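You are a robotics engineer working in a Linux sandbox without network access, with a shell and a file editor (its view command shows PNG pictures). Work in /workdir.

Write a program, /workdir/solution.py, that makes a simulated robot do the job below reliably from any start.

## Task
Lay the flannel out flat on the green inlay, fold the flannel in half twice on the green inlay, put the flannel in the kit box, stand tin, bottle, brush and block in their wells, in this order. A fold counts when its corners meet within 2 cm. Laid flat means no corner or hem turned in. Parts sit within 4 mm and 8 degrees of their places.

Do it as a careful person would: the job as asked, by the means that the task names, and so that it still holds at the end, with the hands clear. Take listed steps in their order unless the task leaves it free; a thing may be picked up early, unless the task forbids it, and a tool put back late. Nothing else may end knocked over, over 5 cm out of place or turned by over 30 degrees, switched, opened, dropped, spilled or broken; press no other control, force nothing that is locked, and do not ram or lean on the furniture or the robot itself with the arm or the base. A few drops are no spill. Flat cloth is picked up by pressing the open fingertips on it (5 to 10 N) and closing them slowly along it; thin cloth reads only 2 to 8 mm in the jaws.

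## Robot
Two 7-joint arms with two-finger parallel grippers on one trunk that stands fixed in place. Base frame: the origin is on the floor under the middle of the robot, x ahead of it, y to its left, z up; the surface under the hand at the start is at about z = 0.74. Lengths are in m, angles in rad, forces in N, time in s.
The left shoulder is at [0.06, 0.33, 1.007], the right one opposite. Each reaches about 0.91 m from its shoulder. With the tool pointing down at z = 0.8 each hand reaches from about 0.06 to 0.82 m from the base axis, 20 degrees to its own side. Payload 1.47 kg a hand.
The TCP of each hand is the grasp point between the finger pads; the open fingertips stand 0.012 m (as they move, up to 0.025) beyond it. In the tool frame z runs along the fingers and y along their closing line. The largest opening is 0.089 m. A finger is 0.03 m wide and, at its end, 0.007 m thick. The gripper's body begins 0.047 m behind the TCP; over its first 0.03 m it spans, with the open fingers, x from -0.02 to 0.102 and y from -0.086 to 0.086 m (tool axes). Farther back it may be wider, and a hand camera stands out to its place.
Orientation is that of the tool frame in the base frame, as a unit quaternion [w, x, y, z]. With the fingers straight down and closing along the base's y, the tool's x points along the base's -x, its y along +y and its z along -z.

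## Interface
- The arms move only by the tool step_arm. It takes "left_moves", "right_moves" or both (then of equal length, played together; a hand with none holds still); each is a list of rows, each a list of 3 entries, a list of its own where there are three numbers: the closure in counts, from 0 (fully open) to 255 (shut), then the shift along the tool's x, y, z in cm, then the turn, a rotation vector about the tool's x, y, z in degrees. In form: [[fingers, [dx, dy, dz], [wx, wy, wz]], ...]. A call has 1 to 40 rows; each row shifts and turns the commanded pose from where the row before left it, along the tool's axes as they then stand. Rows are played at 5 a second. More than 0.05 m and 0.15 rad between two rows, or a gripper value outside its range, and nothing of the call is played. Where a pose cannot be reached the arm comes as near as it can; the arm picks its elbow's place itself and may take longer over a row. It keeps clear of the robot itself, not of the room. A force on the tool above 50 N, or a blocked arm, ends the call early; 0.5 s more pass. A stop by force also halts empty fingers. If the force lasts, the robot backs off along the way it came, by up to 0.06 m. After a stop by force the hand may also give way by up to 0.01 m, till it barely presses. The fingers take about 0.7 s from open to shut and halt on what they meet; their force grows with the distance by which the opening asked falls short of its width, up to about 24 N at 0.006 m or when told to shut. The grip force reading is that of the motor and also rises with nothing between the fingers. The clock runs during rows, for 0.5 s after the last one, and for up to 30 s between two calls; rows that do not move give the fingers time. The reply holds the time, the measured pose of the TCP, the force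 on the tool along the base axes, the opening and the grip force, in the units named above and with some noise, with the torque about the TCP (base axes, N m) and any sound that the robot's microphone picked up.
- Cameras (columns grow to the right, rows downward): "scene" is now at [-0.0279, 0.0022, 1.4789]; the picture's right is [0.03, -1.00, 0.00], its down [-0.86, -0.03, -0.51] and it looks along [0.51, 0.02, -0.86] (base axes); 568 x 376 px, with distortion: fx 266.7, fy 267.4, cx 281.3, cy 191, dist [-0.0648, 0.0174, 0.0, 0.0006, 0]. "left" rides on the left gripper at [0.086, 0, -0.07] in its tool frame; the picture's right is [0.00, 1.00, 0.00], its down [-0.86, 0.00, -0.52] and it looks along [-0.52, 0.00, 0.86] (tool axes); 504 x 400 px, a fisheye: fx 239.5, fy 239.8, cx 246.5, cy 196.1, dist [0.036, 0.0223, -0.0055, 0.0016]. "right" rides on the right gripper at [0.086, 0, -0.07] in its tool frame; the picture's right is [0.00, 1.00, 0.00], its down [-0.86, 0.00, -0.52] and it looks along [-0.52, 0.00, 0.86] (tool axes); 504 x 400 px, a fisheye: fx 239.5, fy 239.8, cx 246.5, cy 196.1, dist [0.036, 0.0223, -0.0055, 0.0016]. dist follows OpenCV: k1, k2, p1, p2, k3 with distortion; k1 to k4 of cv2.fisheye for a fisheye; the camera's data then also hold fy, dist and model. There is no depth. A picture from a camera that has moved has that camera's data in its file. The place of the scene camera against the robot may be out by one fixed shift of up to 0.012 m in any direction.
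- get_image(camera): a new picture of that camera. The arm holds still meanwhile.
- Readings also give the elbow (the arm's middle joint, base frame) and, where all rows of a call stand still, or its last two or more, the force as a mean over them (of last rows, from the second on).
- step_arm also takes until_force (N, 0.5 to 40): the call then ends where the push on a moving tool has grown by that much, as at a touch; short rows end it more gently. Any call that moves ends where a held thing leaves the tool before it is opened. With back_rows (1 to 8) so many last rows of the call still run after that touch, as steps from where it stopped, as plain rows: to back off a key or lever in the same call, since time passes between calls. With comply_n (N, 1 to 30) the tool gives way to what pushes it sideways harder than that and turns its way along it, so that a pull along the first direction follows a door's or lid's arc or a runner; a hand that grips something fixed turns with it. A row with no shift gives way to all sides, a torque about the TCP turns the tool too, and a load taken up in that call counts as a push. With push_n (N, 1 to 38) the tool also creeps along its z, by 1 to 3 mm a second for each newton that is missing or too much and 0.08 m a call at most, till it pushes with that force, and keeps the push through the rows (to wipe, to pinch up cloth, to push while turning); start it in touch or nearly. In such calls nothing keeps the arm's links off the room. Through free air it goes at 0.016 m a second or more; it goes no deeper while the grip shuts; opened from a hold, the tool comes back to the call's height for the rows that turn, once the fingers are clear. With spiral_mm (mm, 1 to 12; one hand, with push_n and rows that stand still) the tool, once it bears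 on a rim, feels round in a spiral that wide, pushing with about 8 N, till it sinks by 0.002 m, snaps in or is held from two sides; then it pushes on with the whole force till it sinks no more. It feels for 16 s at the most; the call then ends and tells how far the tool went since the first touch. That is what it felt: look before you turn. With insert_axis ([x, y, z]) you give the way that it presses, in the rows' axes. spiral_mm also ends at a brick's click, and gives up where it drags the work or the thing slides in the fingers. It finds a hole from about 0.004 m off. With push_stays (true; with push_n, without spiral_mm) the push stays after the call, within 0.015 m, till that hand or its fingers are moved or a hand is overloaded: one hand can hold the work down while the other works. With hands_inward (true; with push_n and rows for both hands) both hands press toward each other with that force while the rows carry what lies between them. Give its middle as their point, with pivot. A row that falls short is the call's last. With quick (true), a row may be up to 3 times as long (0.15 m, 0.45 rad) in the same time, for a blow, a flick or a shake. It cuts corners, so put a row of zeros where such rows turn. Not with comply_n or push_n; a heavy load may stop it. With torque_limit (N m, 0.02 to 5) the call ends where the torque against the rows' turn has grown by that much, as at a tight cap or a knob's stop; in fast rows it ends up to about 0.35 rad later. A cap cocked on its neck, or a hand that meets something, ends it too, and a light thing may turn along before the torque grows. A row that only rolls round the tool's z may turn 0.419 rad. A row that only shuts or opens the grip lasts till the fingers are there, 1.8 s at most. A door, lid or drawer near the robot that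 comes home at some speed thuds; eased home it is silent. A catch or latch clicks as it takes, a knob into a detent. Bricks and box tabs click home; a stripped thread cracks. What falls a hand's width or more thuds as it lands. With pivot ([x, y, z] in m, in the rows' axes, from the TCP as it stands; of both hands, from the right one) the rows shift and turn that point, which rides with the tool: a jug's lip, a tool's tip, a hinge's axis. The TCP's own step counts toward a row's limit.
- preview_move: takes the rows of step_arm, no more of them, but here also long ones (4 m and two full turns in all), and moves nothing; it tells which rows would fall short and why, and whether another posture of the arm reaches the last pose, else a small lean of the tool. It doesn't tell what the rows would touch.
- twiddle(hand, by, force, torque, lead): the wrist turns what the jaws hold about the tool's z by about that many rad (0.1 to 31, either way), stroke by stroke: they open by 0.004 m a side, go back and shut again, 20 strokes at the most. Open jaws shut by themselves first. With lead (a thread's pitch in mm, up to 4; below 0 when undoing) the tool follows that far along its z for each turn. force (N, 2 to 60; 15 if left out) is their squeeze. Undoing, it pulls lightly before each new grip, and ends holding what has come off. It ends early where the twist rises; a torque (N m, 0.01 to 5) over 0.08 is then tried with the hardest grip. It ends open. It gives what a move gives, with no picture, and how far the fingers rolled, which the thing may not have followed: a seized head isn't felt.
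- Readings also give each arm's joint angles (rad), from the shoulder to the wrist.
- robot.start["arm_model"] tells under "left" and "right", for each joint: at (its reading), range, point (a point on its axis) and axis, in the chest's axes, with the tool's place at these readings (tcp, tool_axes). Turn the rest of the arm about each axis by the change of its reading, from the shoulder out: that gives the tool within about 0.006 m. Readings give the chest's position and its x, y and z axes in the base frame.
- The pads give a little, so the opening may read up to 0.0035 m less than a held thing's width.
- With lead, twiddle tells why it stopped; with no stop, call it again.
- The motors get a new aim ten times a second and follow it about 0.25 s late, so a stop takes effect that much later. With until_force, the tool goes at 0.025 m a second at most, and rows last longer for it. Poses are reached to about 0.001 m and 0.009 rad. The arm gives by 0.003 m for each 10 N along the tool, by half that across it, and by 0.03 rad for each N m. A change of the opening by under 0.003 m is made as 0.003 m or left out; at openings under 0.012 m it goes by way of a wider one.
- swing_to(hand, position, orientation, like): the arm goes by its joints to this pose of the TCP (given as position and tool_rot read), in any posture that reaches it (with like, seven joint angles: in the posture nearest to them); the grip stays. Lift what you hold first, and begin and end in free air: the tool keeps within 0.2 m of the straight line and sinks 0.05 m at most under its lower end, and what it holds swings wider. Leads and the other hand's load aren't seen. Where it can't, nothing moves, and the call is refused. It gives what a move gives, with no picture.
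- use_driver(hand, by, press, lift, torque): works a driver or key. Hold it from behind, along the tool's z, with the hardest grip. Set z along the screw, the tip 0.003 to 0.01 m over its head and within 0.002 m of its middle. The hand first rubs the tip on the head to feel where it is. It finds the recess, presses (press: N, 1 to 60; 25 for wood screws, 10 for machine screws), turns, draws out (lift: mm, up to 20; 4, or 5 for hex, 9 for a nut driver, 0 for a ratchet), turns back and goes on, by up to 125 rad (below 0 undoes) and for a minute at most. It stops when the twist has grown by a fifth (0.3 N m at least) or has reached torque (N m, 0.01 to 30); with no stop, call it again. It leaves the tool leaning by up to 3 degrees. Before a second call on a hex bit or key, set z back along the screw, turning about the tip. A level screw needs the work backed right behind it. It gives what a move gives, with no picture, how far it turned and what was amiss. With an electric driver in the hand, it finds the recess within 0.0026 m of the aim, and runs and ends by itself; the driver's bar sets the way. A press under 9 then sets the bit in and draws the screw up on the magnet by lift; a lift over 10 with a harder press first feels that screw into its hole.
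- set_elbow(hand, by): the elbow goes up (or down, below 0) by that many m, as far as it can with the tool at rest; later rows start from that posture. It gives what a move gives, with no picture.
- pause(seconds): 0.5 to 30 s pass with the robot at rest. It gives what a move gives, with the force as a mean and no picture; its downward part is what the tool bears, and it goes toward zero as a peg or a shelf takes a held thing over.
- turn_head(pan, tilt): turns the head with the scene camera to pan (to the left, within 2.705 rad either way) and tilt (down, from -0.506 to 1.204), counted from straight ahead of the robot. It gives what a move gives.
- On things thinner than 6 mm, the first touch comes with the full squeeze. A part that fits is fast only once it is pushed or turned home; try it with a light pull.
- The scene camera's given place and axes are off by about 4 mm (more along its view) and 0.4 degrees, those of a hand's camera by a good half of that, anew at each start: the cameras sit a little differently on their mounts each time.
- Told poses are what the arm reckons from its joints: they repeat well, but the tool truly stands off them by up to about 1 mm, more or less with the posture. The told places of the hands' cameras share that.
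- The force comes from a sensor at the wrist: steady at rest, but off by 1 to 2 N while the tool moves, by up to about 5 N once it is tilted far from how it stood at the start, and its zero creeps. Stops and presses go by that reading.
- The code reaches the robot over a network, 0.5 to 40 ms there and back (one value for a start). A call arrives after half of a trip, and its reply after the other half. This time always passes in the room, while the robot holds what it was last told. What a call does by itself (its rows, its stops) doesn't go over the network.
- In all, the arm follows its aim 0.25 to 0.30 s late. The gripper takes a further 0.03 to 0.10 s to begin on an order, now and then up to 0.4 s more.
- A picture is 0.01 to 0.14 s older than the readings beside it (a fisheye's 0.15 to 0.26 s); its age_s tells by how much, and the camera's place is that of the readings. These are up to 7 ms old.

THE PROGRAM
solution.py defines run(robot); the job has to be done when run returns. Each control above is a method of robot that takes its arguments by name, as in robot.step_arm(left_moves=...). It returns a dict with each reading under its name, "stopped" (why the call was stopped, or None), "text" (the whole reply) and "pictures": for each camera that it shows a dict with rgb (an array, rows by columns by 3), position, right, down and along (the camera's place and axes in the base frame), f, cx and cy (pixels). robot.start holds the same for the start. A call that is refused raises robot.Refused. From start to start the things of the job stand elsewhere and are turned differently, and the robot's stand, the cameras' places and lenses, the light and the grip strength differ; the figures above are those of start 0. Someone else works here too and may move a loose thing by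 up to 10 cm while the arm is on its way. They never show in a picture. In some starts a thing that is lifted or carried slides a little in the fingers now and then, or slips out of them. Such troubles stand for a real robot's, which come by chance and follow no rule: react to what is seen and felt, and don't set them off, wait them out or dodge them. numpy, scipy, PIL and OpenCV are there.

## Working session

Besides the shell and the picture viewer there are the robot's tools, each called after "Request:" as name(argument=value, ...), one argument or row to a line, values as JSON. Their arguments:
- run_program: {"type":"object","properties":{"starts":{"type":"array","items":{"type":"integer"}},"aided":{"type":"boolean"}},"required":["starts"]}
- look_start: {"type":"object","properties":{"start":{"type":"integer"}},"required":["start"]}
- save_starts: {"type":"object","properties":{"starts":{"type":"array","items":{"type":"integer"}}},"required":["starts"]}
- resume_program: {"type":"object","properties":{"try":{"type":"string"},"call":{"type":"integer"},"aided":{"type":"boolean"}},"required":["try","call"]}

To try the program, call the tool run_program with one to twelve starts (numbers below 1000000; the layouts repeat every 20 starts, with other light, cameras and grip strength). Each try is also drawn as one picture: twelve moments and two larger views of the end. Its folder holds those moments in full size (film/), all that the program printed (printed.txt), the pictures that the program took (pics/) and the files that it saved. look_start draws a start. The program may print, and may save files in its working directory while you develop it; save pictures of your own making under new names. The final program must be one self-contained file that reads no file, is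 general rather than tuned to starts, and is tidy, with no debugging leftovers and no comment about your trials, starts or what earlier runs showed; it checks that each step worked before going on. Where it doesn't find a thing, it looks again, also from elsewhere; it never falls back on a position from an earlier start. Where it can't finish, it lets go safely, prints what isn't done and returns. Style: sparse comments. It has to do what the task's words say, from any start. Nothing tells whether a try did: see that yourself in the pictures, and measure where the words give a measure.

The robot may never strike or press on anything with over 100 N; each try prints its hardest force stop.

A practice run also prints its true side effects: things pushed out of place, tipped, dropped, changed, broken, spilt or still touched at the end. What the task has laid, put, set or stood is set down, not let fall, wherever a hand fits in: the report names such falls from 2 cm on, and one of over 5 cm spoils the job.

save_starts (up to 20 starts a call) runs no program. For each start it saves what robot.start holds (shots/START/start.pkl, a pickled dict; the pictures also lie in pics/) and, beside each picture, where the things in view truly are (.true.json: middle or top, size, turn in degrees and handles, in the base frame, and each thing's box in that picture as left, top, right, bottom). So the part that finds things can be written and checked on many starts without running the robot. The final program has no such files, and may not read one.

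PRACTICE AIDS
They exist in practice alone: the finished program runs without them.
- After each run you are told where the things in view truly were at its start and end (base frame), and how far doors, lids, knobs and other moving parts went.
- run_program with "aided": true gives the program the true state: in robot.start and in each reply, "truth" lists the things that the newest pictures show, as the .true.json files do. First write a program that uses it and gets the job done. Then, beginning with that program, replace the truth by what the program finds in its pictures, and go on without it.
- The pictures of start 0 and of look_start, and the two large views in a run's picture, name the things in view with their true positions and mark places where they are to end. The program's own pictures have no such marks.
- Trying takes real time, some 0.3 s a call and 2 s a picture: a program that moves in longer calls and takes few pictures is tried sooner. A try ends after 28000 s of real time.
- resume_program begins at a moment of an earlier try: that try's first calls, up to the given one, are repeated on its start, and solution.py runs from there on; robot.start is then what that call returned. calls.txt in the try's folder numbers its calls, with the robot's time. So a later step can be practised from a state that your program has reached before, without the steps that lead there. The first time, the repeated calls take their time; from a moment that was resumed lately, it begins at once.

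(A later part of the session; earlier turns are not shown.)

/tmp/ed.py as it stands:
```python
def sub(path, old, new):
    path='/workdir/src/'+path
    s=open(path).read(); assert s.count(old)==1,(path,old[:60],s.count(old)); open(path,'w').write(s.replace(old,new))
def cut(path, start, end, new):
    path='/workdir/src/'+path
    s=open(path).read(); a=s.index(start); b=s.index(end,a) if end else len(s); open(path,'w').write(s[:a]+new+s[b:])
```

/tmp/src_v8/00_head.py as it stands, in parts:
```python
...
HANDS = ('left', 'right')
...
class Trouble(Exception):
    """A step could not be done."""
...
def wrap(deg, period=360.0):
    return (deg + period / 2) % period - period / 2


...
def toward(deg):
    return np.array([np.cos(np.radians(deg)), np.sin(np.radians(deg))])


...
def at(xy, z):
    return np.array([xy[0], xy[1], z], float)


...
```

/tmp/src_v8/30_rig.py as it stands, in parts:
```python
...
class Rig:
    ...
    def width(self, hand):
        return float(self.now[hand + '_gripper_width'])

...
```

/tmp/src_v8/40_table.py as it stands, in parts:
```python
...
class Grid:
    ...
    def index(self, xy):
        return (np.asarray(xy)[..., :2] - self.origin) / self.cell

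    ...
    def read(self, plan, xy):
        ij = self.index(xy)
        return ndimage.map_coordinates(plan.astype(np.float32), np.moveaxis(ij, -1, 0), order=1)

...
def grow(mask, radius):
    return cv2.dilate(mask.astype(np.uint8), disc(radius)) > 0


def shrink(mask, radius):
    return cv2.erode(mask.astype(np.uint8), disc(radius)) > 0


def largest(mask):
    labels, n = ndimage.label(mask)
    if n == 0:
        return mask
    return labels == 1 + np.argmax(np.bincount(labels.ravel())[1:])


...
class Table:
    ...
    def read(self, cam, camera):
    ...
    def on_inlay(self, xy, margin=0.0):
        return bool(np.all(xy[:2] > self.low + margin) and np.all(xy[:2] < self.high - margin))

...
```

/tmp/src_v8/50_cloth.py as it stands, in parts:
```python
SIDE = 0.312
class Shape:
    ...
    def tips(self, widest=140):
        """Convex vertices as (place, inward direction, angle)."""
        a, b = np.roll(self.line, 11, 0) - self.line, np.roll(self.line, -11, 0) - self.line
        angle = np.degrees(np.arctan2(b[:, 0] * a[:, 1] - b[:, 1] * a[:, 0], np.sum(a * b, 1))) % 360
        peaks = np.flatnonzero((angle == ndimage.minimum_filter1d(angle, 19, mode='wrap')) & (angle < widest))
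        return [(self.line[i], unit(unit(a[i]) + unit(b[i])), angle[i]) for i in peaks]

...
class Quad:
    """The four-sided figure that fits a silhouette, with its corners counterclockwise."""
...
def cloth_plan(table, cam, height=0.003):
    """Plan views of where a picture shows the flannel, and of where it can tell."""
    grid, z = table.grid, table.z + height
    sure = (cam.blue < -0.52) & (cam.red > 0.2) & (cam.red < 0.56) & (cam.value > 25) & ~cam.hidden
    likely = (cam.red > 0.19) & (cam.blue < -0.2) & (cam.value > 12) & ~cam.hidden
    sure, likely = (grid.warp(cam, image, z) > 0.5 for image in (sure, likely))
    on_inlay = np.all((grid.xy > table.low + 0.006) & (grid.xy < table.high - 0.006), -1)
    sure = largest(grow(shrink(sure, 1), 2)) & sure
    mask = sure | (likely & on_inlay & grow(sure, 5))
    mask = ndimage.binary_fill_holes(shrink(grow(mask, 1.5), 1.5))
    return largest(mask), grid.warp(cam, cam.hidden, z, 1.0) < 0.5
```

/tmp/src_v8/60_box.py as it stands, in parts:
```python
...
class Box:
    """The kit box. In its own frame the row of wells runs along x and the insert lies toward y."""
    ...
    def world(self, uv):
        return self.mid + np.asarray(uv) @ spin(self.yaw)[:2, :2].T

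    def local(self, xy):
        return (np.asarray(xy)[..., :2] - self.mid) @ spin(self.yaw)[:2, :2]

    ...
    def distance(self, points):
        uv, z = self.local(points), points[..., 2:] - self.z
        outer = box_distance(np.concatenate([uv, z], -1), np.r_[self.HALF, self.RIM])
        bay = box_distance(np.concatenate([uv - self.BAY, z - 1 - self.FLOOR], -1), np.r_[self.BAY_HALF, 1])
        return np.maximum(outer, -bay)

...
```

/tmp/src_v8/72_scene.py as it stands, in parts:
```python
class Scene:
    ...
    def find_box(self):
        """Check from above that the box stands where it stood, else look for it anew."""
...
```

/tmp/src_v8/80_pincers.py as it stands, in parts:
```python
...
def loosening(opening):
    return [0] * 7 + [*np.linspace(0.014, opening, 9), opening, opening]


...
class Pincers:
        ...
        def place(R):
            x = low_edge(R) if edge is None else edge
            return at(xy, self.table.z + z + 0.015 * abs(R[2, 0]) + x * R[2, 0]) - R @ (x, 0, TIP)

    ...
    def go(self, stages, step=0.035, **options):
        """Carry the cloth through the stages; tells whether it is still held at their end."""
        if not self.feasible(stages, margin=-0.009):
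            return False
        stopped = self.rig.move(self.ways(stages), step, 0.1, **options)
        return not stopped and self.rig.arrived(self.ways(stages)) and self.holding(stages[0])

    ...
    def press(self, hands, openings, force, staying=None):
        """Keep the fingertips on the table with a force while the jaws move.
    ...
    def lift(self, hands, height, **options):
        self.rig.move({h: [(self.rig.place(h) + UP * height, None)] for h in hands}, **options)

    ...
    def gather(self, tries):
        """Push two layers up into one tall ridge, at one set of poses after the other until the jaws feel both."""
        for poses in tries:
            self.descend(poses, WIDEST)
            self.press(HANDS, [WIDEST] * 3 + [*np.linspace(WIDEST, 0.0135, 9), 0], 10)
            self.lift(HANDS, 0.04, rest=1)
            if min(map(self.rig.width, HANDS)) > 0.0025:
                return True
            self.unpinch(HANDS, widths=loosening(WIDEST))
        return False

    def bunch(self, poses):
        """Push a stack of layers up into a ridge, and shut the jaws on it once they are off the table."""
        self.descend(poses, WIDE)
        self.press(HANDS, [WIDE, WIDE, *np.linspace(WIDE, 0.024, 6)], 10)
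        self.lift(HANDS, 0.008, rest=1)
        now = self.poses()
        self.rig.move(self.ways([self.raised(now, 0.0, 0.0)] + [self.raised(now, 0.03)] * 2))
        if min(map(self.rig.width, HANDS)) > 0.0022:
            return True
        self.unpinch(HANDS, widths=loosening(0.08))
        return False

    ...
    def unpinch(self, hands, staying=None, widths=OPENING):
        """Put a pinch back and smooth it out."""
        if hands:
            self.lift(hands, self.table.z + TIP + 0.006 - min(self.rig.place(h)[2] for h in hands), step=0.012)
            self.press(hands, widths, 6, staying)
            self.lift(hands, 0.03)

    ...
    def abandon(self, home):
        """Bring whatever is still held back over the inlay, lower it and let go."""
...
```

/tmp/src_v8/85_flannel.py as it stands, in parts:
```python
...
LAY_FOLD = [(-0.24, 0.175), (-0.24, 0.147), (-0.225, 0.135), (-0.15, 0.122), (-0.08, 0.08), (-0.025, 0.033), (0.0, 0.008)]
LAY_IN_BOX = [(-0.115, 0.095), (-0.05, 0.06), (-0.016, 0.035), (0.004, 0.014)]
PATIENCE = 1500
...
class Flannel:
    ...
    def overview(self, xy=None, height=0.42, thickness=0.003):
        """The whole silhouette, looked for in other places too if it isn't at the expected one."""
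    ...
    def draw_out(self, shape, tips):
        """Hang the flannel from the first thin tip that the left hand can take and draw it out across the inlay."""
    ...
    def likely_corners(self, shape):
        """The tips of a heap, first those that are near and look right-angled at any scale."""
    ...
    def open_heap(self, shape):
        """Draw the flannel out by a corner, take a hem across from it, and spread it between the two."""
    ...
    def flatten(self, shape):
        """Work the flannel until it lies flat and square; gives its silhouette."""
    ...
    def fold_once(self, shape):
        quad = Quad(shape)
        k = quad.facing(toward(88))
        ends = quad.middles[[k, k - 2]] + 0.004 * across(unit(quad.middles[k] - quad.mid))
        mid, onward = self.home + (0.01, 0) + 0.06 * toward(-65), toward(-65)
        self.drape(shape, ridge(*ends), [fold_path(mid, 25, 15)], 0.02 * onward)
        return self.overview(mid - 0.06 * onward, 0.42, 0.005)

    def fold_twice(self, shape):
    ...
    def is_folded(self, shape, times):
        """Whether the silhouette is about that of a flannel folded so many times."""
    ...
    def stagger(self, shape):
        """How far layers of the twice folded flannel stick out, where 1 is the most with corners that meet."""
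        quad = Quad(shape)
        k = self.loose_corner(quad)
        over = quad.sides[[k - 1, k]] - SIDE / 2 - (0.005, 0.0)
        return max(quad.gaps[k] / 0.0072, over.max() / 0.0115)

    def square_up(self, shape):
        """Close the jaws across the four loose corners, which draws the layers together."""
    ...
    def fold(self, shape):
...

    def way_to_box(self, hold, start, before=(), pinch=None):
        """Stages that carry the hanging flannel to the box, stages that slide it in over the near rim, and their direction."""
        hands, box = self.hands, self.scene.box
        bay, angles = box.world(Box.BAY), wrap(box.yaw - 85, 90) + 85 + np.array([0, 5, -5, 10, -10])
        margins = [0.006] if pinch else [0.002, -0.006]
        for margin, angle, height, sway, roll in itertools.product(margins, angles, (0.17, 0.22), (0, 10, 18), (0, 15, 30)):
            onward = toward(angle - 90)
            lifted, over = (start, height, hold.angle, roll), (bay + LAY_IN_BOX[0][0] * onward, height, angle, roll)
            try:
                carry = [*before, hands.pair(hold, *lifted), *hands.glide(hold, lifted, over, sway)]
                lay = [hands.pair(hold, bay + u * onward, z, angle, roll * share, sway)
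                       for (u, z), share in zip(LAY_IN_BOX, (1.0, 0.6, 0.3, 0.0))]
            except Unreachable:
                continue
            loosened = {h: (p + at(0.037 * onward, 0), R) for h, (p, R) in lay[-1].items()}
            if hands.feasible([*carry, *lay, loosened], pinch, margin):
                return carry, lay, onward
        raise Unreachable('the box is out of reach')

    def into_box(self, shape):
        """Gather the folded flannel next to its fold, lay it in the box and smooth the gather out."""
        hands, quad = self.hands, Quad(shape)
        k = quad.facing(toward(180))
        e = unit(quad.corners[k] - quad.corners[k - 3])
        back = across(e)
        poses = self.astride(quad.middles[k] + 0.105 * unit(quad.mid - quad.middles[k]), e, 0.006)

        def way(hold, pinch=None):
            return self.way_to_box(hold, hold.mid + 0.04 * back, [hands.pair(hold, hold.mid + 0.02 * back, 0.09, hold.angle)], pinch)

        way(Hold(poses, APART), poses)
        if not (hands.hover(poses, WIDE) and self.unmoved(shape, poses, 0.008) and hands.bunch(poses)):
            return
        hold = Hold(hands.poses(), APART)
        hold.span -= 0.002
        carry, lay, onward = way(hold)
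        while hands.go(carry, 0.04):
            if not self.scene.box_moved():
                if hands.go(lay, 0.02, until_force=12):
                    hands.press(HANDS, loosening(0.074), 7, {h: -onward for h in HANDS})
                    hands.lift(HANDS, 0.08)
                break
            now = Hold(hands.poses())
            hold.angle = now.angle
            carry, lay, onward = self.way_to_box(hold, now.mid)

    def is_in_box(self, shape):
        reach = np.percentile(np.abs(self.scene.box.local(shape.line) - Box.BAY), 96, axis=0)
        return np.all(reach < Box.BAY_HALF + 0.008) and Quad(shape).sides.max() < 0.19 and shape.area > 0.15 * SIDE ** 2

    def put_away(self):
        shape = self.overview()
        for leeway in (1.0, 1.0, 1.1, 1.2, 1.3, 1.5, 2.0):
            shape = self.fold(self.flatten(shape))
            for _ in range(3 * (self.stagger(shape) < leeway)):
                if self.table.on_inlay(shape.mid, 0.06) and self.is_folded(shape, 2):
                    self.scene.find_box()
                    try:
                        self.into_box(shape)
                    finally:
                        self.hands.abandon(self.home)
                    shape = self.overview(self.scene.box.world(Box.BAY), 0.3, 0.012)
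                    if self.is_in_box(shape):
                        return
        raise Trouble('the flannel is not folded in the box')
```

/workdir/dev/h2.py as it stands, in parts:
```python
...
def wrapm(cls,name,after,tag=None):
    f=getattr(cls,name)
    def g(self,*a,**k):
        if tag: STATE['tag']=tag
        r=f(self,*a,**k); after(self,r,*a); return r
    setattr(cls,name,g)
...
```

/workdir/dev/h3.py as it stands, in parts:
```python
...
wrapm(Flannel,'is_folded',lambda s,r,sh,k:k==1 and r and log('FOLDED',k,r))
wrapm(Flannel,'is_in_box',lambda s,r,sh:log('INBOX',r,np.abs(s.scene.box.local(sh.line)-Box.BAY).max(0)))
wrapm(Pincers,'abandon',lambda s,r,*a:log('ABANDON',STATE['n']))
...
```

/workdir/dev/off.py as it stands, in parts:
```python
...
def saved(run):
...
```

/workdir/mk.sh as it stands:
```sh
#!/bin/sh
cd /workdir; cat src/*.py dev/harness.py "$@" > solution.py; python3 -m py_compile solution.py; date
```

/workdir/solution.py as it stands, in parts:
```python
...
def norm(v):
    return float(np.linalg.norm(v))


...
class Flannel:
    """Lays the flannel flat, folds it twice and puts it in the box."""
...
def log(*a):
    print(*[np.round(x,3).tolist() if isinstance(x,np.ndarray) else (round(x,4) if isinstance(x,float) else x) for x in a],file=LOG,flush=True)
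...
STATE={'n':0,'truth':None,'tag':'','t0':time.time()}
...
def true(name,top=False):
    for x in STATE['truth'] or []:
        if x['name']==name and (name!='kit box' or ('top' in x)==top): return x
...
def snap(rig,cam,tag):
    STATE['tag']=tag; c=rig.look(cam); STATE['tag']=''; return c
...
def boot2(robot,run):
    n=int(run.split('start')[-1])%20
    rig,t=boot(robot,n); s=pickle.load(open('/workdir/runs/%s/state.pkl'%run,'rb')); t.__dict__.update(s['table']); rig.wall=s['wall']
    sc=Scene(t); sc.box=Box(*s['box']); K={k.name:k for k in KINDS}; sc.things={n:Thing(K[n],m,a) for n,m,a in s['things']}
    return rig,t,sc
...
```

View /tmp/a.png

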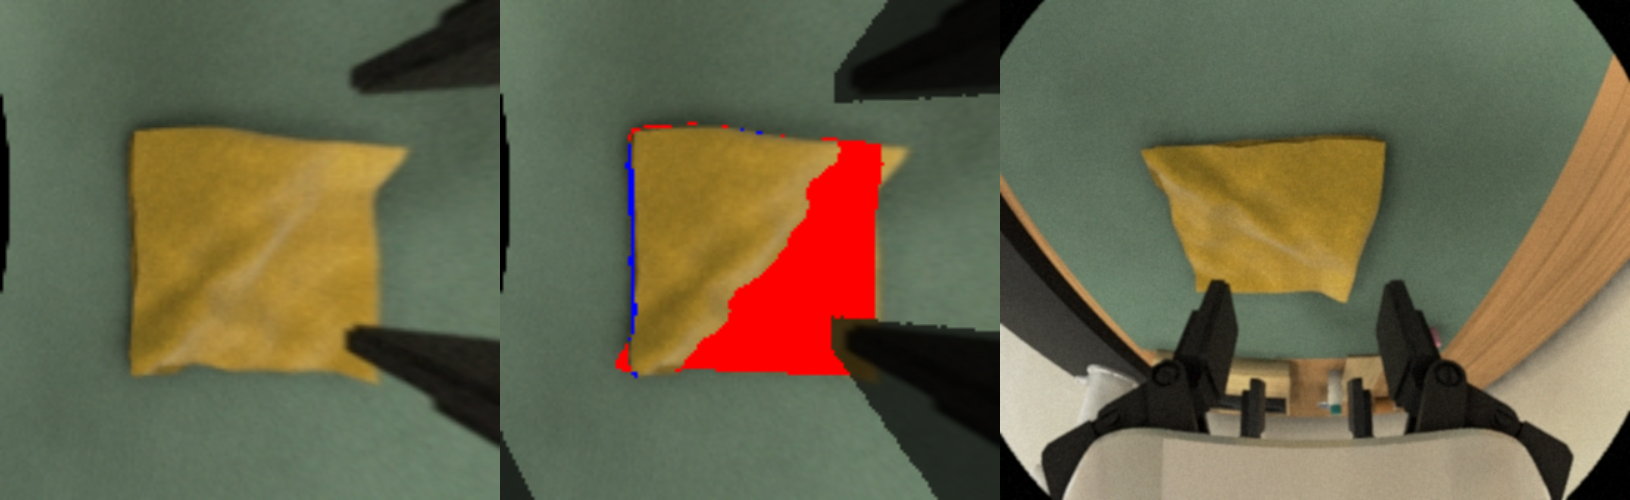

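```bash
cd /workdir; cat /tmp/ed.py; cat > /tmp/e9.py <<'E'
exec(open('/tmp/ed.py').read())
sub('50_cloth.py',"""    sure = largest(grow(shrink(sure, 1), 2)) & sure
""","""    pale = likely & shrink(grow(shrink(sure, 3), 10), 8)
    sure = largest(grow(shrink(sure, 1), 2) | pale) & (sure | pale)
""")
sub('80_pincers.py',"""        \"\"\"Push two layers up into one tall ridge, at one set of poses after the other until the jaws feel both.\"\"\"""",
"""        \"\"\"Push two layers up into one ridge, at one set of poses after the other until the jaws feel both, uncrumpled.\"\"\"""")
sub('80_pincers.py',"if min(map(self.rig.width, HANDS)) > 0.0025:","if min(map(self.rig.width, HANDS)) > 0.0025 and self.rig.width('left') < 0.007:")
sub('80_pincers.py',"def bunch(self, poses):","def bunch(self, poses, particular):")
sub('80_pincers.py',"""        if min(map(self.rig.width, HANDS)) > 0.0022:
            return True
        self.unpinch(HANDS, widths=loosening(0.08))""","""        if min(map(self.rig.width, HANDS)) > 0.0022 and (0.0042 < self.rig.width('left') < 0.0085 or not particular):
            return True
        self.unpinch(HANDS, widths=loosening(0.072))""")
F='85_flannel.py'
sub(F,"LAY_IN_BOX = [(-0.115, 0.095), (-0.05, 0.06), (-0.016, 0.035), (0.004, 0.014)]","LAY_IN_BOX = [(-0.115, 0.095), (-0.05, 0.062), (-0.014, 0.041), (0.008, 0.028), (0.01, 0.014)]")
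sub(F,"zip(LAY_IN_BOX, (1.0, 0.6, 0.3, 0.0))","zip(LAY_IN_BOX, (1.0, 0.6, 0.3, 0.0, 0.0))")
sub(F,"loosened = {h: (p + at(0.037 * onward, 0), R)","loosened = {h: (p + at(0.034 * onward, 0), R)")
sub(F,"bay, angles = box.world(Box.BAY), wrap(box.yaw - 85, 90) + 85 + np.array([0, 5, -5, 10, -10])","bay, angles = box.world(Box.BAY), self.box_angle() + np.array([0, 5, -5, 10, -10])")
sub(F,"""    def way_to_box(self""","""    def box_angle(self):
        \"\"\"The direction of those walls of the box that run from right to left.\"\"\"
        return wrap(self.scene.box.yaw - 85, 90) + 85

    def way_to_box(self""")
sub(F,"def into_box(self, shape):","def into_box(self, shape, particular):")
sub(F,"quad.middles[k] + 0.105 * unit","quad.middles[k] + 0.107 * unit")
sub(F,"hands.bunch(poses)):","hands.bunch(poses, particular)):")
sub(F,"""                if hands.go(lay, 0.02, until_force=12):
                    hands.press(HANDS, loosening(0.074), 7, {h: -onward for h in HANDS})""","""                if hands.go(lay[:-2], 0.025) and hands.go(lay[-2:], 0.02, until_force=12):
                    hands.press(HANDS, loosening(0.068), 7, {h: -onward for h in HANDS})""")
cut(F,"    def is_in_box(self","raise Trouble('the flannel is not folded in the box')","""    def is_in_box(self, shape, leeway):
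        \"\"\"Whether the flannel lies in its bay, with no layer trailing back to the near wall.\"\"\"
        box = self.scene.box
        reach = np.percentile(np.abs(box.local(shape.line) - Box.BAY), 96, axis=0)
        trail = np.percentile((box.world(Box.BAY) - shape.line) @ toward(self.box_angle() - 90), 98)
        compact = Quad(shape).sides.max() < 0.195 and shape.area > 0.15 * SIDE ** 2
        return compact and np.all(reach < Box.BAY_HALF + 0.008) and trail < 0.077 + 0.02 * leeway

    def put_away(self):
        shape = self.overview()
        while self.rig.now['t'] < PATIENCE:
            shape = self.flatten(shape)
            leeway = np.interp(self.rig.now['t'] / PATIENCE, [0.35, 0.7, 1.0], [1.0, 1.3, 2.0])
            shape = self.fold(shape, leeway)
            for attempt in range(3 * (self.stagger(shape) < leeway)):
                if self.table.on_inlay(shape.mid, 0.06) and self.is_folded(shape, 2):
                    self.scene.find_box()
                    try:
                        self.into_box(shape, attempt == 0)
                    finally:
                        self.hands.abandon(self.home)
                    in_box = self.scene.box.distance(at(self.rig.place('right'), self.table.z)[None])[0] < 0.0
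                    shape = self.overview(self.scene.box.world(Box.BAY) if in_box else shape.mid, 0.28, 0.012 if in_box else 0.006)
                    if self.is_in_box(shape, leeway):
                        return
        """)
E
grep -n "def distance" -A22 src/60_box.py; grep -n "def find_box" -A22 src/72_scene.py;  grep -n "def box_moved" -A22 src/72_scene.py
```

```text
def sub(path, old, new):
    path='/workdir/src/'+path
    s=open(path).read(); assert s.count(old)==1,(path,old[:60],s.count(old)); open(path,'w').write(s.replace(old,new))
def cut(path, start, end, new):
    path='/workdir/src/'+path
    s=open(path).read(); a=s.index(start); b=s.index(end,a) if end else len(s); open(path,'w').write(s[:a]+new+s[b:])
28:    def distance(self, points):
29-        uv, z = self.local(points), points[..., 2:] - self.z
30-        outer = box_distance(np.concatenate([uv, z], -1), np.r_[self.HALF, self.RIM])
31-        bay = box_distance(np.concatenate([uv - self.BAY, z - 1 - self.FLOOR], -1), np.r_[self.BAY_HALF, 1])
32-        return np.maximum(outer, -bay)
33-
34-    @classmethod
35-    def search(cls, table, cam):
36-        """The box in one picture, by its dark insert beside the pale bay; None if it doesn't show."""
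37-        grid = Grid((table.low[0] - 0.1, table.rig.wall), table.high + (0.2, 0.0), 0.004)
38-        grey = (np.abs(cam.red - 0.15) < 0.2) & (np.abs(cam.blue - 0.1) < 0.17)
39-        dark = grey & (cam.level < 0.58) & (cam.red + cam.blue > 0.1) & ~cam.hidden
40-        pale = (cam.red > 0.15) & (cam.red < 0.39) & (cam.blue < -0.12) | (cam.blue < -0.55)
41-        dark, pale = (grid.warp(cam, image, table.z + cls.INSERT) for image in (dark, pale))
42-        steps = np.arange(-64, 65) * grid.cell
43-        offsets = np.stack(np.meshgrid(steps, steps, indexing='ij'), -1)
44-        best = (0.0, None)
45-        for yaw in range(0, 360, 4):
46-            uv = offsets @ spin(yaw)[:2, :2]
47-            insert = box_distance(uv, (0.1, 0.033))
48-            bay = box_distance(uv + (0, 0.13), (0.09, 0.08)) < 0
49-            ring = (insert > 0.004) & (insert < 0.016)
50-            kernel = (insert < 0) / np.sum(insert < 0) - ring / ring.sum()
44:    def find_box(self):
45-        """Check from above that the box stands where it stood, else look for it anew."""
46-        self.table.park('left')
47-        cam = self.table.view('right', self.box.mid, 0.3, self.rig.azimuth('right', self.box.mid))
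48-        box = cam and self.spot_box(cam)
49-        if box and norm(box.mid - self.box.mid) < 0.01:
50-            self.box = box
51-        else:
52-            self.survey()
53-
54-    def box_moved(self):
55-        """Whether the hands' cameras, from where they are, show the box in a new place."""
56-        box = next(filter(None, (self.spot_box(self.table.look(hand)) for hand in HANDS[::-1])), self.box)
57-        moved = norm(box.mid - self.box.mid) > 0.012
58-        if moved:
59-            self.box = box
60-        return moved
61-
62-    def spot_box(self, cam):
63-        box = Box.search(self.table, cam)
64-        return box if box and box.refine(cam, self.empty_wells()) else None
65-
66-    def empty_wells(self):
54:    def box_moved(self):
55-        """Whether the hands' cameras, from where they are, show the box in a new place."""
56-        box = next(filter(None, (self.spot_box(self.table.look(hand)) for hand in HANDS[::-1])), self.box)
57-        moved = norm(box.mid - self.box.mid) > 0.012
58-        if moved:
59-            self.box = box
60-        return moved
61-
62-    def spot_box(self, cam):
63-        box = Box.search(self.table, cam)
64-        return box if box and box.refine(cam, self.empty_wells()) else None
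65-
66-    def empty_wells(self):
67-        return [name for name in Box.WELLS if name not in self.stowed]
68-
69-    def around(self, xy):
70-        """Close pictures of a place from three sides."""
71-        cams = []
72-        azimuth = self.rig.azimuth('right', xy)
73-        offsets = [-115, 0, 115]
74-        if wrap(aim_of(self.rig.axes('right'))[0] - azimuth) > 0:
75-            offsets.reverse()
76-        for offset in offsets:
```

```bash
cd /workdir; python - <<'E'
s=open('/tmp/e9.py').read()
a=s.index("            for attempt in range(3 * (self.stagger"); b=s.index('""")',a)
s=s[:a]+'''            for attempt in range(3 * (self.stagger(shape) < leeway)):
                if self.table.on_inlay(shape.mid, 0.06) and self.is_folded(shape, 2):
                    self.scene.find_box()
                    try:
                        laid = self.into_box(shape, attempt == 0)
                    finally:
                        self.hands.abandon(self.home)
                    if laid:
                        shape = self.overview(self.scene.box.world(Box.BAY), 0.3, 0.012)
                        if self.is_in_box(shape, leeway):
                            return
                        break
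                    shape = self.overview(shape.mid, 0.26, 0.006)
            stacked = self.is_folded(shape, 2)
        '''+s[b:]
s=s.replace("""        shape = self.overview()
        while self.rig.now['t'] < PATIENCE:
            shape = self.flatten(shape)
""","""        shape, stacked = self.overview(), False
        while self.rig.now['t'] < PATIENCE:
            shape = self.flatten(shape, stacked)
""")
s+='''
sub(F,"""hands.bunch(poses, particular)):
            return
""","""hands.bunch(poses, particular)):
            return False
""")
sub(F,"""                    hands.lift(HANDS, 0.08)
                break
""","""                    hands.lift(HANDS, 0.08)
                    return True
                break
""")
sub(F,"""            carry, lay, onward = self.way_to_box(hold, now.mid)
""","""            carry, lay, onward = self.way_to_box(hold, now.mid)
        return False
""")
cut(F,"    def fold(self, shape):","    def box_angle",\'\'\'    def fold(self, shape, leeway):
        shape = self.fold_once(shape)
        for _ in range(3):
            if self.is_folded(shape, 1):
                shape = self.fold_twice(shape)
        for enough in (0.45, 0.7, 0.9):
            if self.is_folded(shape, 2) and enough < self.stagger(shape) < 1.75 * leeway:
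                shape = self.square_up(shape)
        return shape

\'\'\')
sub(F,"return over.min() > -0.025 and over.max() < 0.03 and quad.blunt","return over.min() > -0.02 and over.max() < 0.025 and np.ptp(short) < 0.0075 and quad.blunt")
sub(F,"for inset in (0.015, 0.01)]","for inset in (0.015, 0.01, 0.02)]")
sub(F,"def draw_out(self, shape, tips):","def draw_out(self, shape, tips, inset):")
sub(F,"{'left': tip}, {'left': 0.0}, {'left': heading}, 0.62","{'left': tip}, {'left': inset * inward}, {'left': heading}, 0.62")
sub(F,"def open_heap(self, shape):","def open_heap(self, shape, stacked):")
sub(F,"""        tips = self.likely_corners(shape)
        for last in (False, True):
            if not self.draw_out(shape, tips):""","""        tips = self.likely_corners(shape)
        if stacked:
            tips.sort(key=lambda tip: tip[1] @ toward(135))
        for last in (False, True):
            if not self.draw_out(shape, tips, 0.036 * (stacked and not last)):""")
sub(F,"def flatten(self, shape):","def flatten(self, shape, stacked):")
sub(F,"done = self.open_heap(shape)","done = self.open_heap(shape, stacked)")
sub(F,"""            failures = 0 if done else (failures + 1) % 5
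""","""            failures, stacked = 0 if done else (failures + 1) % 5, False
""")
'''
open('/tmp/e9.py','w').write(s)
E
python /tmp/e9.py && sed -n '/def fold(self/,$p' src/85_flannel.py; cat dev/drycloth.py | head -80
```

```text
    def fold(self, shape, leeway):
        shape = self.fold_once(shape)
        for _ in range(3):
            if self.is_folded(shape, 1):
                shape = self.fold_twice(shape)
        for enough in (0.45, 0.7, 0.9):
            if self.is_folded(shape, 2) and enough < self.stagger(shape) < 1.75 * leeway:
                shape = self.square_up(shape)
        return shape

    def box_angle(self):
        """The direction of those walls of the box that run from right to left."""
        return wrap(self.scene.box.yaw - 85, 90) + 85

    def way_to_box(self, hold, start, before=(), pinch=None):
        """Stages that carry the hanging flannel to the box, stages that slide it in over the near rim, and their direction."""
        hands, box = self.hands, self.scene.box
        bay, angles = box.world(Box.BAY), self.box_angle() + np.array([0, 5, -5, 10, -10])
        margins = [0.006] if pinch else [0.002, -0.006]
        for margin, angle, height, sway, roll in itertools.product(margins, angles, (0.17, 0.22), (0, 10, 18), (0, 15, 30)):
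            onward = toward(angle - 90)
            lifted, over = (start, height, hold.angle, roll), (bay + LAY_IN_BOX[0][0] * onward, height, angle, roll)
            try:
                carry = [*before, hands.pair(hold, *lifted), *hands.glide(hold, lifted, over, sway)]
                lay = [hands.pair(hold, bay + u * onward, z, angle, roll * share, sway)
                       for (u, z), share in zip(LAY_IN_BOX, (1.0, 0.6, 0.3, 0.0, 0.0))]
            except Unreachable:
                continue
            loosened = {h: (p + at(0.034 * onward, 0), R) for h, (p, R) in lay[-1].items()}
            if hands.feasible([*carry, *lay, loosened], pinch, margin):
                return carry, lay, onward
        raise Unreachable('the box is out of reach')

    def into_box(self, shape, particular):
        """Gather the folded flannel next to its fold, lay it in the box and smooth the gather out."""
        hands, quad = self.hands, Quad(shape)
        k = quad.facing(toward(180))
        e = unit(quad.corners[k] - quad.corners[k - 3])
        back = across(e)
        poses = self.astride(quad.middles[k] + 0.107 * unit(quad.mid - quad.middles[k]), e, 0.006)

        def way(hold, pinch=None):
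            return self.way_to_box(hold, hold.mid + 0.04 * back, [hands.pair(hold, hold.mid + 0.02 * back, 0.09, hold.angle)], pinch)

        way(Hold(poses, APART), poses)
        if not (hands.hover(poses, WIDE) and self.unmoved(shape, poses, 0.008) and hands.bunch(poses, particular)):
            return False
        hold = Hold(hands.poses(), APART)
        hold.span -= 0.002
        carry, lay, onward = way(hold)
        while hands.go(carry, 0.04):
            if not self.scene.box_moved():
                if hands.go(lay[:-2], 0.025) and hands.go(lay[-2:], 0.02, until_force=12):
                    hands.press(HANDS, loosening(0.068), 7, {h: -onward for h in HANDS})
                    hands.lift(HANDS, 0.08)
                    return True
                break
            now = Hold(hands.poses())
            hold.angle = now.angle
            carry, lay, onward = self.way_to_box(hold, now.mid)
        return False

    def is_in_box(self, shape, leeway):
        """Whether the flannel lies in its bay, with no layer trailing back to the near wall."""
        box = self.scene.box
        reach = np.percentile(np.abs(box.local(shape.line) - Box.BAY), 96, axis=0)
        trail = np.percentile((box.world(Box.BAY) - shape.line) @ toward(self.box_angle() - 90), 98)
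        compact = Quad(shape).sides.max() < 0.195 and shape.area > 0.15 * SIDE ** 2
        return compact and np.all(reach < Box.BAY_HALF + 0.008) and trail < 0.077 + 0.02 * leeway

    def put_away(self):
        shape, stacked = self.overview(), False
        while self.rig.now['t'] < PATIENCE:
            shape = self.flatten(shape, stacked)
            leeway = np.interp(self.rig.now['t'] / PATIENCE, [0.35, 0.7, 1.0], [1.0, 1.3, 2.0])
            shape = self.fold(shape, leeway)
            for attempt in range(3 * (self.stagger(shape) < leeway)):
                if self.table.on_inlay(shape.mid, 0.06) and self.is_folded(shape, 2):
                    self.scene.find_box()
                    try:
                        laid = self.into_box(shape, attempt == 0)
                    finally:
                        self.hands.abandon(self.home)
                    if laid:
                        shape = self.overview(self.scene.box.world(Box.BAY), 0.3, 0.012)
                        if self.is_in_box(shape, leeway):
                            return
                        break
                    shape = self.overview(shape.mid, 0.26, 0.006)
            stacked = self.is_folded(shape, 2)
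        raise Trouble('the flannel is not folded in the box')
import sys,time
exec(open('/workdir/dev/dry.py').read())
src=open('/workdir/dev/plancheck.py').read(); exec(src[src.index('FULL='):src.index('for n in')])
def poly(t,P):
    m=np.zeros(t.grid.shape,np.uint8); cv2.fillPoly(m,[np.int32(np.round(t.grid.index(np.array(P))))[:,::-1]],1); return Shape(t.grid,m>0)
def rect(t,c,a,b,ang,skew=0): return poly(t,[c+toward(ang)*u*a/2+across(toward(ang))*(v*b/2+u*skew) for u,v in((1,1),(-1,1),(-1,-1),(1,-1))])
Flannel.closer=lambda s,shape,h,tip:(shape,tip); Flannel.unmoved=lambda *a:True; RELEASE=1
for nm in('pull','drape'):
    def w(s,*a,f=getattr(Flannel,nm),nm=nm,**k):
        x=f(s,*a,**k)
        if not x: out.append('NO'+nm)
        return x
    setattr(Flannel,nm,w)
_ab=Pincers.abandon
def ab(s,h): out.append('ABANDON'); _ab(s,h)
Pincers.abandon=ab
_go=Pincers.go
def go(s,st,*a,**k):
    r=_go(s,st,*a,**k); LE.append(max(norm(aim_of(x[h][1])[1]) for x in st for h in x))
    if not r: out.append('GOFAIL')
    return r
Pincers.go=go
import os
SD=[(1,-1)]
_ch=Pincers.choose
def ch(s,paths,pinches=(None,),*a,**k):
    p,i=_ch(s,paths,pinches,*a,**k)
    if list(pinches)==[None] and p: out.append('[%s]'%('E%d,%d'%(p[0][3],100*(p[0][0][1]-p[-1][0][1])) if p[0][3] else 'flat%d'%p[-1][3]))
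    return p,i
Pincers.choose=ch
if os.environ.get('WHY'):
    _re=Rig.rehearse
    def re(s,poses,q=None,cl=None):
        g,e=_re(s,poses,q,cl)
        if cl and g<=0.006:
            qq=dict(q); op=dict(s.opening)
            for k,stage in enumerate(zip(*poses.values())):
                bad=None
                for h,(p,R,w) in zip(poses,stage):
                    x=s.chain[h].solve(p,R,qq[h],rounds=10); op[h]=w
                    if x is None or not s.chain[h].allows(x): bad=('limit',h,x if x is None else np.round(x,2)); break
                    qq[h]=x
                    if cl(h,x,w)<=0.006: bad=('scene',h)
                if not bad and s.off_wall('right',qq['right'])<=0.002: bad=('wall',np.round(qq['right'],2))
                if not bad and s.room(qq,op)<=0.006: bad=('arms',)
                if bad: print('   why',n,len(out),k,'/',len(poses[h]),round(g,3),*bad,[np.round(x[0],2) for x in stage]); break
        return g,e
    Rig.rehearse=re
    _fl=Rig.fly
    def fl(s,ways,**k):
        a={h:(np.round(s.place(h),2),round(aim_of(s.axes(h))[0])) for h in HANDS}; x=_fl(s,ways,**k)
        if not x: print('   nofly',n,len(out),a,{h:(np.round(w[-1][0],2),round(aim_of(w[-1][1])[0])) for h,w in ways.items()})
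        return x
    Rig.fly=fl
    _rc=Rig.reach
    def rc(s,h,place,hd,lean=(0,0),along=None):
        try: return _rc(s,h,place,hd,lean,along)
        except Unreachable:
            if along is None: print('   unreach',n,len(out),h,np.round(place(aim(hd,lean)),2),round(hd))
            raise
    Rig.reach=rc
for n in (map(int,sys.argv[1:]) if sys.argv[1:] else range(20)):
    r=Dry(n); r.thin=True; rig=Rig(r); t=Table(rig); t.survey(t.read(Cam(r.start['pictures']['scene']),'scene')); t.park(); tr=truth(n); sc=Scene(t); t.look=lambda h:True
    c=np.array(tr['kit box']['centre'][:2]); k=np.array(tr['kit box top']['top'][:2]); sc.box=Box(c,bearing(c-k)-90,t.z)
    sc.things={k.name:true_thing(k,tr[FULL[k.name]],n) for k in KINDS}; out=[]; f=Flannel(sc); f.is_thin=lambda h:True; G=t.mid; H=f.home; t0=time.time()
    def step(name,fn,shape,xy=H,h=0.42):
        global cloth_plan,LE
        LE=[0]; cloth_plan=lambda *a:(shape.mask,np.ones_like(shape.mask)); f.overview(xy,h); ta=r.t
        try: x=fn(shape)
        except Unreachable: x='UNREACH'
        out.append('%s%s(%d,%ds)'%(name,'' if x is True or isinstance(x,Shape) or x is None else ' '+str(x).upper(),max(LE),r.t-ta))
    def heap(s,m=1):
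        global cloth_plan
        A=H+(-0.12,-0.16)+0.45*toward(58); cone=poly(t,[A,A-toward(58+m*17)*0.29,A-toward(58)*0.39,A-toward(58-m*10)*0.28]); cloth_plan=lambda *a:(cone.mask,None); return f.open_heap(s)
    def spread(away):
        def fn(s):
            f.let_go_at=[p for p,_,_ in s.tips() if (p-s.mid)@toward(away)>0]; plan=f.plan_spread(s,f.hems(s,Quad(s))[:1 if s.area>0.07 else 2],SD[0])
            return bool(plan) and f.spread(s,*plan)
        return fn
    sc.box_moved=lambda:False
```

```bash
cd /workdir; python - <<'E'
exec(open('/tmp/ed.py').read())
F='85_flannel.py'
sub(F,"[0.35, 0.7, 1.0], [1.0, 1.3, 2.0])","[0.35, 0.65, 0.8], [1.0, 1.25, 2.5])")
sub(F,"""            for attempt in range(3 * (self.stagger(shape) < leeway)):
""","""            stagger = self.stagger(shape)
            for attempt in range(3 * (stagger < leeway)):
""")
sub(F,"""                        if self.is_in_box(shape, leeway):
                            return
""","""                        if self.is_in_box(shape, leeway):
                            if stagger > 1.25 or not self.is_in_box(shape, 1.25):
                                print('The corners of the flannel may not meet within 2 cm')
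                            return
""")
E
sed -n '80,$p' dev/drycloth.py; cat > /tmp/sg.py <<'E'
exec(open('/workdir/dev/off.py').read())
new=cloth_plan; exec(open('/tmp/src_v8/50_cloth.py').read()); old=cloth_plan
n=0
for run in sorted(glob.glob('runs/065_start*')):
    t,rd=saved(run)
    for f in sorted(glob.glob(run+'/p*_over.pkl')+glob.glob(run+'/p*_hover.pkl')+glob.glob(run+'/p*_close.pkl'))[::2]:
        k=int(f.split('/p')[-1][:3]); c=rd(k); a,b=old(t,c)[0],new(t,c)[0]; n+=1
        if (a^b).sum()>15: print(f,(a&~b).sum(),(b&~a).sum(),a.sum())
print(n)
E
(timeout 200 python /tmp/sg.py > /tmp/sg.txt 2>&1 &) ; sed -i 's/f.open_heap(s)/f.open_heap(s,False)/' dev/drycloth.py; grep -n into_box dev/drycloth.py
```

```text
    sc.box_moved=lambda:False
    if os.environ.get('BOX'):
        step('f1',f.fold_once,rect(t,H,.312,.312,3)); c=H+(0.01,0); step('f2',f.fold_twice,rect(t,c,.312,.158,25),c)
        c=np.array([max(0.52,t.low[0]+0.17)-0.055,H[1]-0.05]); step('jog',lambda s:(f.square_up(s),None)[1],rect(t,c,.16,.16,0),c,0.26); step('box',f.into_box,rect(t,c,.16,.16,0),c,0.26); b=sc.box.world(Box.BAY); step('in',lambda s:bool(f.is_in_box(s)),rect(t,b,.16,.16,sc.box.yaw),b,0.3)
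        print(n,np.round(G,2),' '.join(out),'short',r.short,'gap %.3f'%r.worst,'%.0fs'%(time.time()-t0),flush=True); continue
    for m in(1,-1): step('heap',lambda s:heap(s,m),poly(t,[G+(-0.18,-0.05),G+(-0.05,0.07),G+(0.13,0),G+(0,-0.05)])); E=np.mean(f.let_go_at,0); sd=1 if E[0]>G[0] else -1; f.let_go_at=[]; step('kite%d'%sd,spread(90-90*sd),poly(t,[E+(0,0.19),E+(-sd*0.28,0.07),E+(-sd*0.13,-0.21),E+(0,-0.14)]))
    if os.environ.get('KITE'): print(n,' '.join(out),flush=True); continue
    for nm,away,ang in(('near',0,0),('far',180,0),('L',-60,30),('R',60,-30),): step(nm,spread(away),rect(t,H,.312,.312,ang) if ang==0 else rect(t,H+(0.02,0),.312,.312,ang))
    SD[0]=[1]
    for nm,away in(('Rhem',90),('Lhem',-90)): step(nm,spread(away),rect(t,H+(0.01,0),.312,.312,5))
    SD[0]=(1,-1)
    if os.environ.get('SPR'): c=H+(0.01,0); step('f2',f.fold_twice,rect(t,c,.312,.158,25),c); print(n,np.round(G,2),' '.join(out),'short',r.short,'gap %.3f'%r.worst,'%.0fs'%(time.time()-t0),flush=True); continue
    E=np.array([np.clip(0.57,G[0]+0.01,G[0]+0.08),H[1]+0.05]); step('tri',spread(0),poly(t,[E+(0,0.21),E+(-0.225,0),E+(0,-0.21)]))
    for sk in(0.01,-0.01): step('sq',f.stretch,rect(t,H,.312,.312,0,sk))
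    for k in range(4): step('p%d'%k,lambda s:next((str(u) for u in(0,.35) for P in [(Quad(s).corners-0.026*Quad(s).outward)[[k,k-3]]] if f.pull(s,P+u*(s.mid-P.mean(0)),0.02)),False),rect(t,H,.312,.312,0)); t.park()
    for k in range(2): step('m%d'%k,lambda s:f.pull(s,(Quad(s).middles*0.87+0.13*s.mid)[k::2],0.02),rect(t,H,.312,.312,0)); t.park()
    for k in range(4): step('w%d'%k,lambda s:f.wipe_open(s,Quad(s),k) or f.rig.opening['left']>0.07 or f.rig.opening['right']>0.07,rect(t,H,.312,.312,0)); t.park()
    for sx in(1,-1): step('turn%d'%sx,lambda s:f.turn_over(s,H+(sx*0.15,0.15)),rect(t,H,.312,.312,-5*sx))
    step('f1',f.fold_once,rect(t,H,.312,.312,3))
    c=H+(0.01,0); step('f2',f.fold_twice,rect(t,c,.312,.158,25),c)
    c=np.array([max(0.52,t.low[0]+0.17)-0.055,H[1]-0.05]); step('jog',lambda s:(f.square_up(s),None)[1],rect(t,c,.16,.16,0),c,0.26); step('box',f.into_box,rect(t,c,.16,.16,0),c,0.26); b=sc.box.world(Box.BAY); step('in',lambda s:bool(f.is_in_box(s)),rect(t,b,.16,.16,sc.box.yaw),b,0.3)
    step('fetch',lambda s:f.fetch(s) or f.hands.holding(['right']),rect(t,b,.16,.16,sc.box.yaw),b); _ab(f.hands,H)
    print(n,np.round(G,2),round(H[1]-G[1],2),' '.join(out),'short',r.short,'gap %.3f'%r.worst,'sw',r.swings,'%.0fs'%(time.time()-t0),flush=True)
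83:        c=np.array([max(0.52,t.low[0]+0.17)-0.055,H[1]-0.05]); step('jog',lambda s:(f.square_up(s),None)[1],rect(t,c,.16,.16,0),c,0.26); step('box',f.into_box,rect(t,c,.16,.16,0),c,0.26); b=sc.box.world(Box.BAY); step('in',lambda s:bool(f.is_in_box(s)),rect(t,b,.16,.16,sc.box.yaw),b,0.3)
100:    c=np.array([max(0.52,t.low[0]+0.17)-0.055,H[1]-0.05]); step('jog',lambda s:(f.square_up(s),None)[1],rect(t,c,.16,.16,0),c,0.26); step('box',f.into_box,rect(t,c,.16,.16,0),c,0.26); b=sc.box.world(Box.BAY); step('in',lambda s:bool(f.is_in_box(s)),rect(t,b,.16,.16,sc.box.yaw),b,0.3)
```

```bash
cd /workdir; sed -i "s/step('box',f.into_box,/step('box',lambda s:f.into_box(s,False),/; s/f.is_in_box(s))/f.is_in_box(s,1))/" dev/drycloth.py; time BOX=1 timeout 280 python dev/drycloth.py 2>&1 | cut -c1-200; cat /tmp/sg.txt
```

```text
0 [0.47 0.1 ] [flat15] f1(14,24s) [flat30] f2(33,25s) jog(0,9s) box(19,24s) in(0,0s) short 0 gap 0.017 1s
1 [0.48 0.16] [flat15] f1(14,24s) [flat30] f2(33,25s) jog(0,9s) box(14,19s) in(0,0s) short 0 gap 0.027 1s
2 [0.52 0.05] [flat15] f1(16,24s) [flat22] f2(26,25s) jog(0,9s) box(14,24s) in(0,0s) short 0 gap 0.036 1s
3 [0.47 0.15] [flat15] f1(14,24s) [flat22] f2(26,25s) jog(0,9s) box(24,25s) in(0,0s) short 0 gap 0.029 1s
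4 [0.48 0.09] [flat15] f1(14,24s) [flat30] f2(33,25s) jog(0,9s) box(16,25s) in(0,0s) short 0 gap 0.027 1s
5 [0.58 0.05] [flat15] f1(28,24s) [flat30] f2(33,28s) jog(0,9s) box(14,19s) in(0,0s) short 0 gap 0.016 1s
6 [0.62 0.21] [flat15] f1(17,20s) [flat22] f2(26,32s) jog(0,9s) box(14,20s) in(0,0s) short 0 gap 0.036 1s
7 [0.47 0.16] [flat15] f1(14,24s) [flat30] f2(33,25s) jog(0,9s) box(14,19s) in(0,0s) short 0 gap 0.020 1s
8 [0.53 0.2 ] [flat15] f1(14,24s) [flat30] f2(33,25s) jog(0,9s) box(14,20s) in(0,0s) short 0 gap 0.019 1s
9 [0.51 0.2 ] [flat15] f1(14,24s) [flat30] f2(34,25s) jog(0,9s) box(14,20s) in(0,0s) short 0 gap 0.017 1s
10 [0.53 0.15] [flat15] f1(14,24s) [flat30] f2(33,25s) jog(0,9s) box(15,20s) in(0,0s) short 0 gap 0.016 1s
11 [0.46 0.14] [flat15] f1(14,24s) [flat30] f2(33,25s) jog(0,9s) box(14,24s) in(0,0s) short 0 gap 0.027 1s
12 [0.47 0.15] [flat15] f1(14,24s) [flat30] f2(36,25s) jog(0,9s) box(14,20s) in(0,0s) short 0 gap 0.015 1s
13 [0.48 0.21] [flat15] f1(14,20s) [flat30] f2(33,25s) jog(0,11s) box(14,20s) in(0,0s) short 0 gap 0.014 1s
14 [0.53 0.19] [flat15] f1(14,20s) [flat30] f2(38,29s) jog(0,9s) box(14,19s) in(0,0s) short 0 gap 0.011 1s
  DRY short left [ 0.489 -0.303  0.856] 79.0 None
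15 [0.52 0.09] [flat15] f1(14,24s) [flat30] f2(33,25s) jog(0,9s) box(14,24s) in(0,0s) short 1 gap 0.036 1s
  DRY short left [ 0.525 -0.266  0.856] 73.0 None
16 [0.57 0.15] [flat15] f1(14,24s) [flat30] f2(33,25s) jog(0,9s) box(14,19s) in(0,0s) short 1 gap 0.036 1s
17 [0.47 0.15] [flat15] f1(14,24s) [flat30] f2(33,25s) jog(0,9s) box(14,19s) in(0,0s) short 0 gap 0.020 1s
18 [0.47 0.14] [flat15] f1(14,20s) [flat22] f2(26,29s) jog(0,9s) box(17,20s) in(0,0s) short 0 gap 0.032 1s
19 [0.51 0.15] [flat15] f1(14,20s) [flat30] f2(33,29s) jog(0,9s) box(14,20s) in(0,0s) short 0 gap 0.024 1s
real	0m20.224s
user	0m19.834s
sys	0m0.252s
```

```bash
cd /workdir; cat > dev/z4.py <<'E'
def cor(tag,rig=None,cams=('left',)):
    for c in cams if rig else (): snap(rig,c,tag)
    f=true('flannel')
    if not f: log(tag,None); return
    C=np.array(f['own_corners']); log('C',tag,'xy %.0f'%(1e3*max(norm((a-b)[:2]) for a in C for b in C)),np.round(1e3*(C-(0,0,.74))).astype(int).tolist(),'top',f['top_z']); return C
wrapm(Pincers,'bunch',lambda s,r,*a:log('NOTE bunch',STATE['n'],r,[s.rig.width(h) for h in HANDS]))
def run(robot):
    rig,t,sc=boot2(robot,'048_start47'); fl=Flannel(sc)
    shape=fl.overview(np.array([0.485,0.15]),0.26,0.006); cor('before')
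    fl.into_box(shape,False)
    shape=fl.overview(sc.box.world(Box.BAY),0.3,0.012); cor('box'); fl.is_in_box(shape,1.0)
    print(*[l for l in open('log.txt') if not l.startswith(('#','   ','{'))],sep='')
E
sed -i "s/wrapm(Flannel,'is_in_box',lambda s,r,sh:/wrapm(Flannel,'is_in_box',lambda s,r,sh,*a:/" dev/h3.py dev/h2.py; grep -n "is_in_box" dev/h?.py dev/x14.py | cut -c1-120; ./mk.sh dev/h2.py dev/h3.py dev/z4.py; python -c "import ast;ast.parse(open('solution.py').read())"; sleep 45; cat /tmp/sg.txt
```

```text
dev/h3.py:21:wrapm(Flannel,'is_in_box',lambda s,r,sh,*a:log('INBOX',r,np.abs(s.scene.box.local(sh.line)-Box.BAY).max(0))
dev/x14.py:23:wrapm(Flannel,'is_in_box',lambda s,r,*a:log('NOTE box',*spread_mm(),r))
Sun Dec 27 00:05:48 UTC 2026
runs/065_start84/p112_hover.pkl 0 2207 9167
runs/065_start84/p123_hover.pkl 0 110 11158
runs/065_start85/p046_close.pkl 0 425 3409
runs/065_start86/p170_close.pkl 0 42 7146
runs/065_start86/p186_hover.pkl 0 1949 11023
runs/065_start86/p208_hover.pkl 0 627 12397
runs/065_start86/p228_hover.pkl 0 191 12603
runs/065_start86/p343_hover.pkl 0 3022 10360
runs/065_start86/p354_hover.pkl 0 424 17108
runs/065_start87/p105_hover.pkl 0 641 11876
runs/065_start87/p179_close.pkl 0 669 2786
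runs/065_start87/p202_close.pkl 0 1004 4237
runs/065_start87/p247_close.pkl 0 670 5511
runs/065_start88/p092_hover.pkl 0 343 11439
runs/065_start88/p114_hover.pkl 0 268 17672
runs/065_start89/p199_hover.pkl 0 936 10648
runs/065_start90/p203_close.pkl 0 1667 2674
runs/065_start91/p084_hover.pkl 0 120 16112
runs/065_start92/p047_close.pkl 0 693 3573
runs/065_start92/p301_hover.pkl 0 586 10731
runs/065_start93/p180_hover.pkl 0 592 10859
runs/065_start93/p193_hover.pkl 0 162 12451
runs/065_start93/p241_hover.pkl 0 101 6153
runs/065_start94/p118_close.pkl 0 56 6480
runs/065_start94/p185_hover.pkl 0 409 16743
runs/065_start94/p194_hover.pkl 0 438 16455
runs/065_start94/p212_hover.pkl 0 1232 10791
runs/065_start94/p260_hover.pkl 0 263 10599
runs/065_start94/p282_hover.pkl 0 947 16682
runs/065_start95/p105_hover.pkl 0 119 11200
runs/065_start95/p118_hover.pkl 0 140 18084
279
```

Request:
resume_program(
  try="064_start47",
  call=126,
  aided=true,
)

```text
start 47: the program ran to its end; ended at 262 s after 19 calls; force stops 0; side effects: none; picture: runs/071_start47/film.png
truly, at the start (base frame, m): flannel middle [0.433, 0.14, 0.756], its own corners [[0.543, 0.164, 0.741], [0.435, 0.138, 0.741], [0.283, 0.102, 0.741], [0.439, 0.207, 0.741]], 25% lying open; green inlay top [0.47, 0.15, 0.74], turned -90.0 degrees; kit box top [0.402, -0.146, 0.746], turned 175.0 degrees; kit box middle [0.4, -0.179, 0.755], turned 175.0 degrees; polish tin middle [0.594, -0.255, 0.763], turned -42.0 degrees; cleaner bottle middle [0.598, -0.379, 0.751], turned -172.0 degrees; round brush middle [0.594, -0.171, 0.773], turned -83.0 degrees; buffing block middle [0.576, -0.051, 0.752], turned 109.0 degrees; small goods board middle [0.598, -0.207, 0.743], turned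 -83.0 degrees
truly, at the end (base frame, m): flannel middle [0.404, -0.144, 0.753], its own corners [[0.346, -0.07, 0.755], [0.337, -0.08, 0.755], [0.333, -0.06, 0.755], [0.334, -0.068, 0.748]], 23% lying open; green inlay top [0.47, 0.15, 0.74], turned -90.0 degrees; kit box top [0.402, -0.146, 0.746], turned 175.0 degrees; kit box middle [0.4, -0.179, 0.755], turned 175.0 degrees; polish tin middle [0.594, -0.255, 0.763], turned -42.0 degrees; cleaner bottle middle [0.598, -0.379, 0.751], turned -172.0 degrees; round brush middle [0.594, -0.171, 0.773], turned -83.0 degrees; buffing block middle [0.576, -0.051, 0.752], turned 109.0 degrees; small goods board middle [0.598, -0.207, 0.743], turned -83.0 degrees; purple t-shirt middle [0.463, 0.73, 0.772], its own corners (two of the hem, then the upper outer ends) [[0.384, 0.725, 0.741], [0.456, 0.734, 0.741], [0.512, 0.631, 0.741], [0.408, 0.806, 0.741]], the middle of its top edge [0.547, 0.707, 0.745], 20% lying open
VIEW 3 area 0.27 sides [170, 150, 153, 162] diag [222, 227] blunt 5 stray 4 | open 0.25 d [8, 18, 10, 11, 12, 16] 
C before xy 18 [[407, 224, 11], [406, 217, 8], [403, 235, 8], [411, 231, 3]] top 0.767
NOTE bunch 10 True [0.0053, 0.0053]
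INTO_BOX 16 True
VIEW 19 area 0.24 sides [175, 142, 157, 133] diag [224, 207] blunt 12 stray 14 | open 0.23 d [13, 20, 11, 14, 16, 14] 
C box xy 20 [[346, -70, 15], [337, -80, 15], [333, -60, 15], [334, -68, 8]] top 0.778
INBOX True [0.083, 0.095]
```

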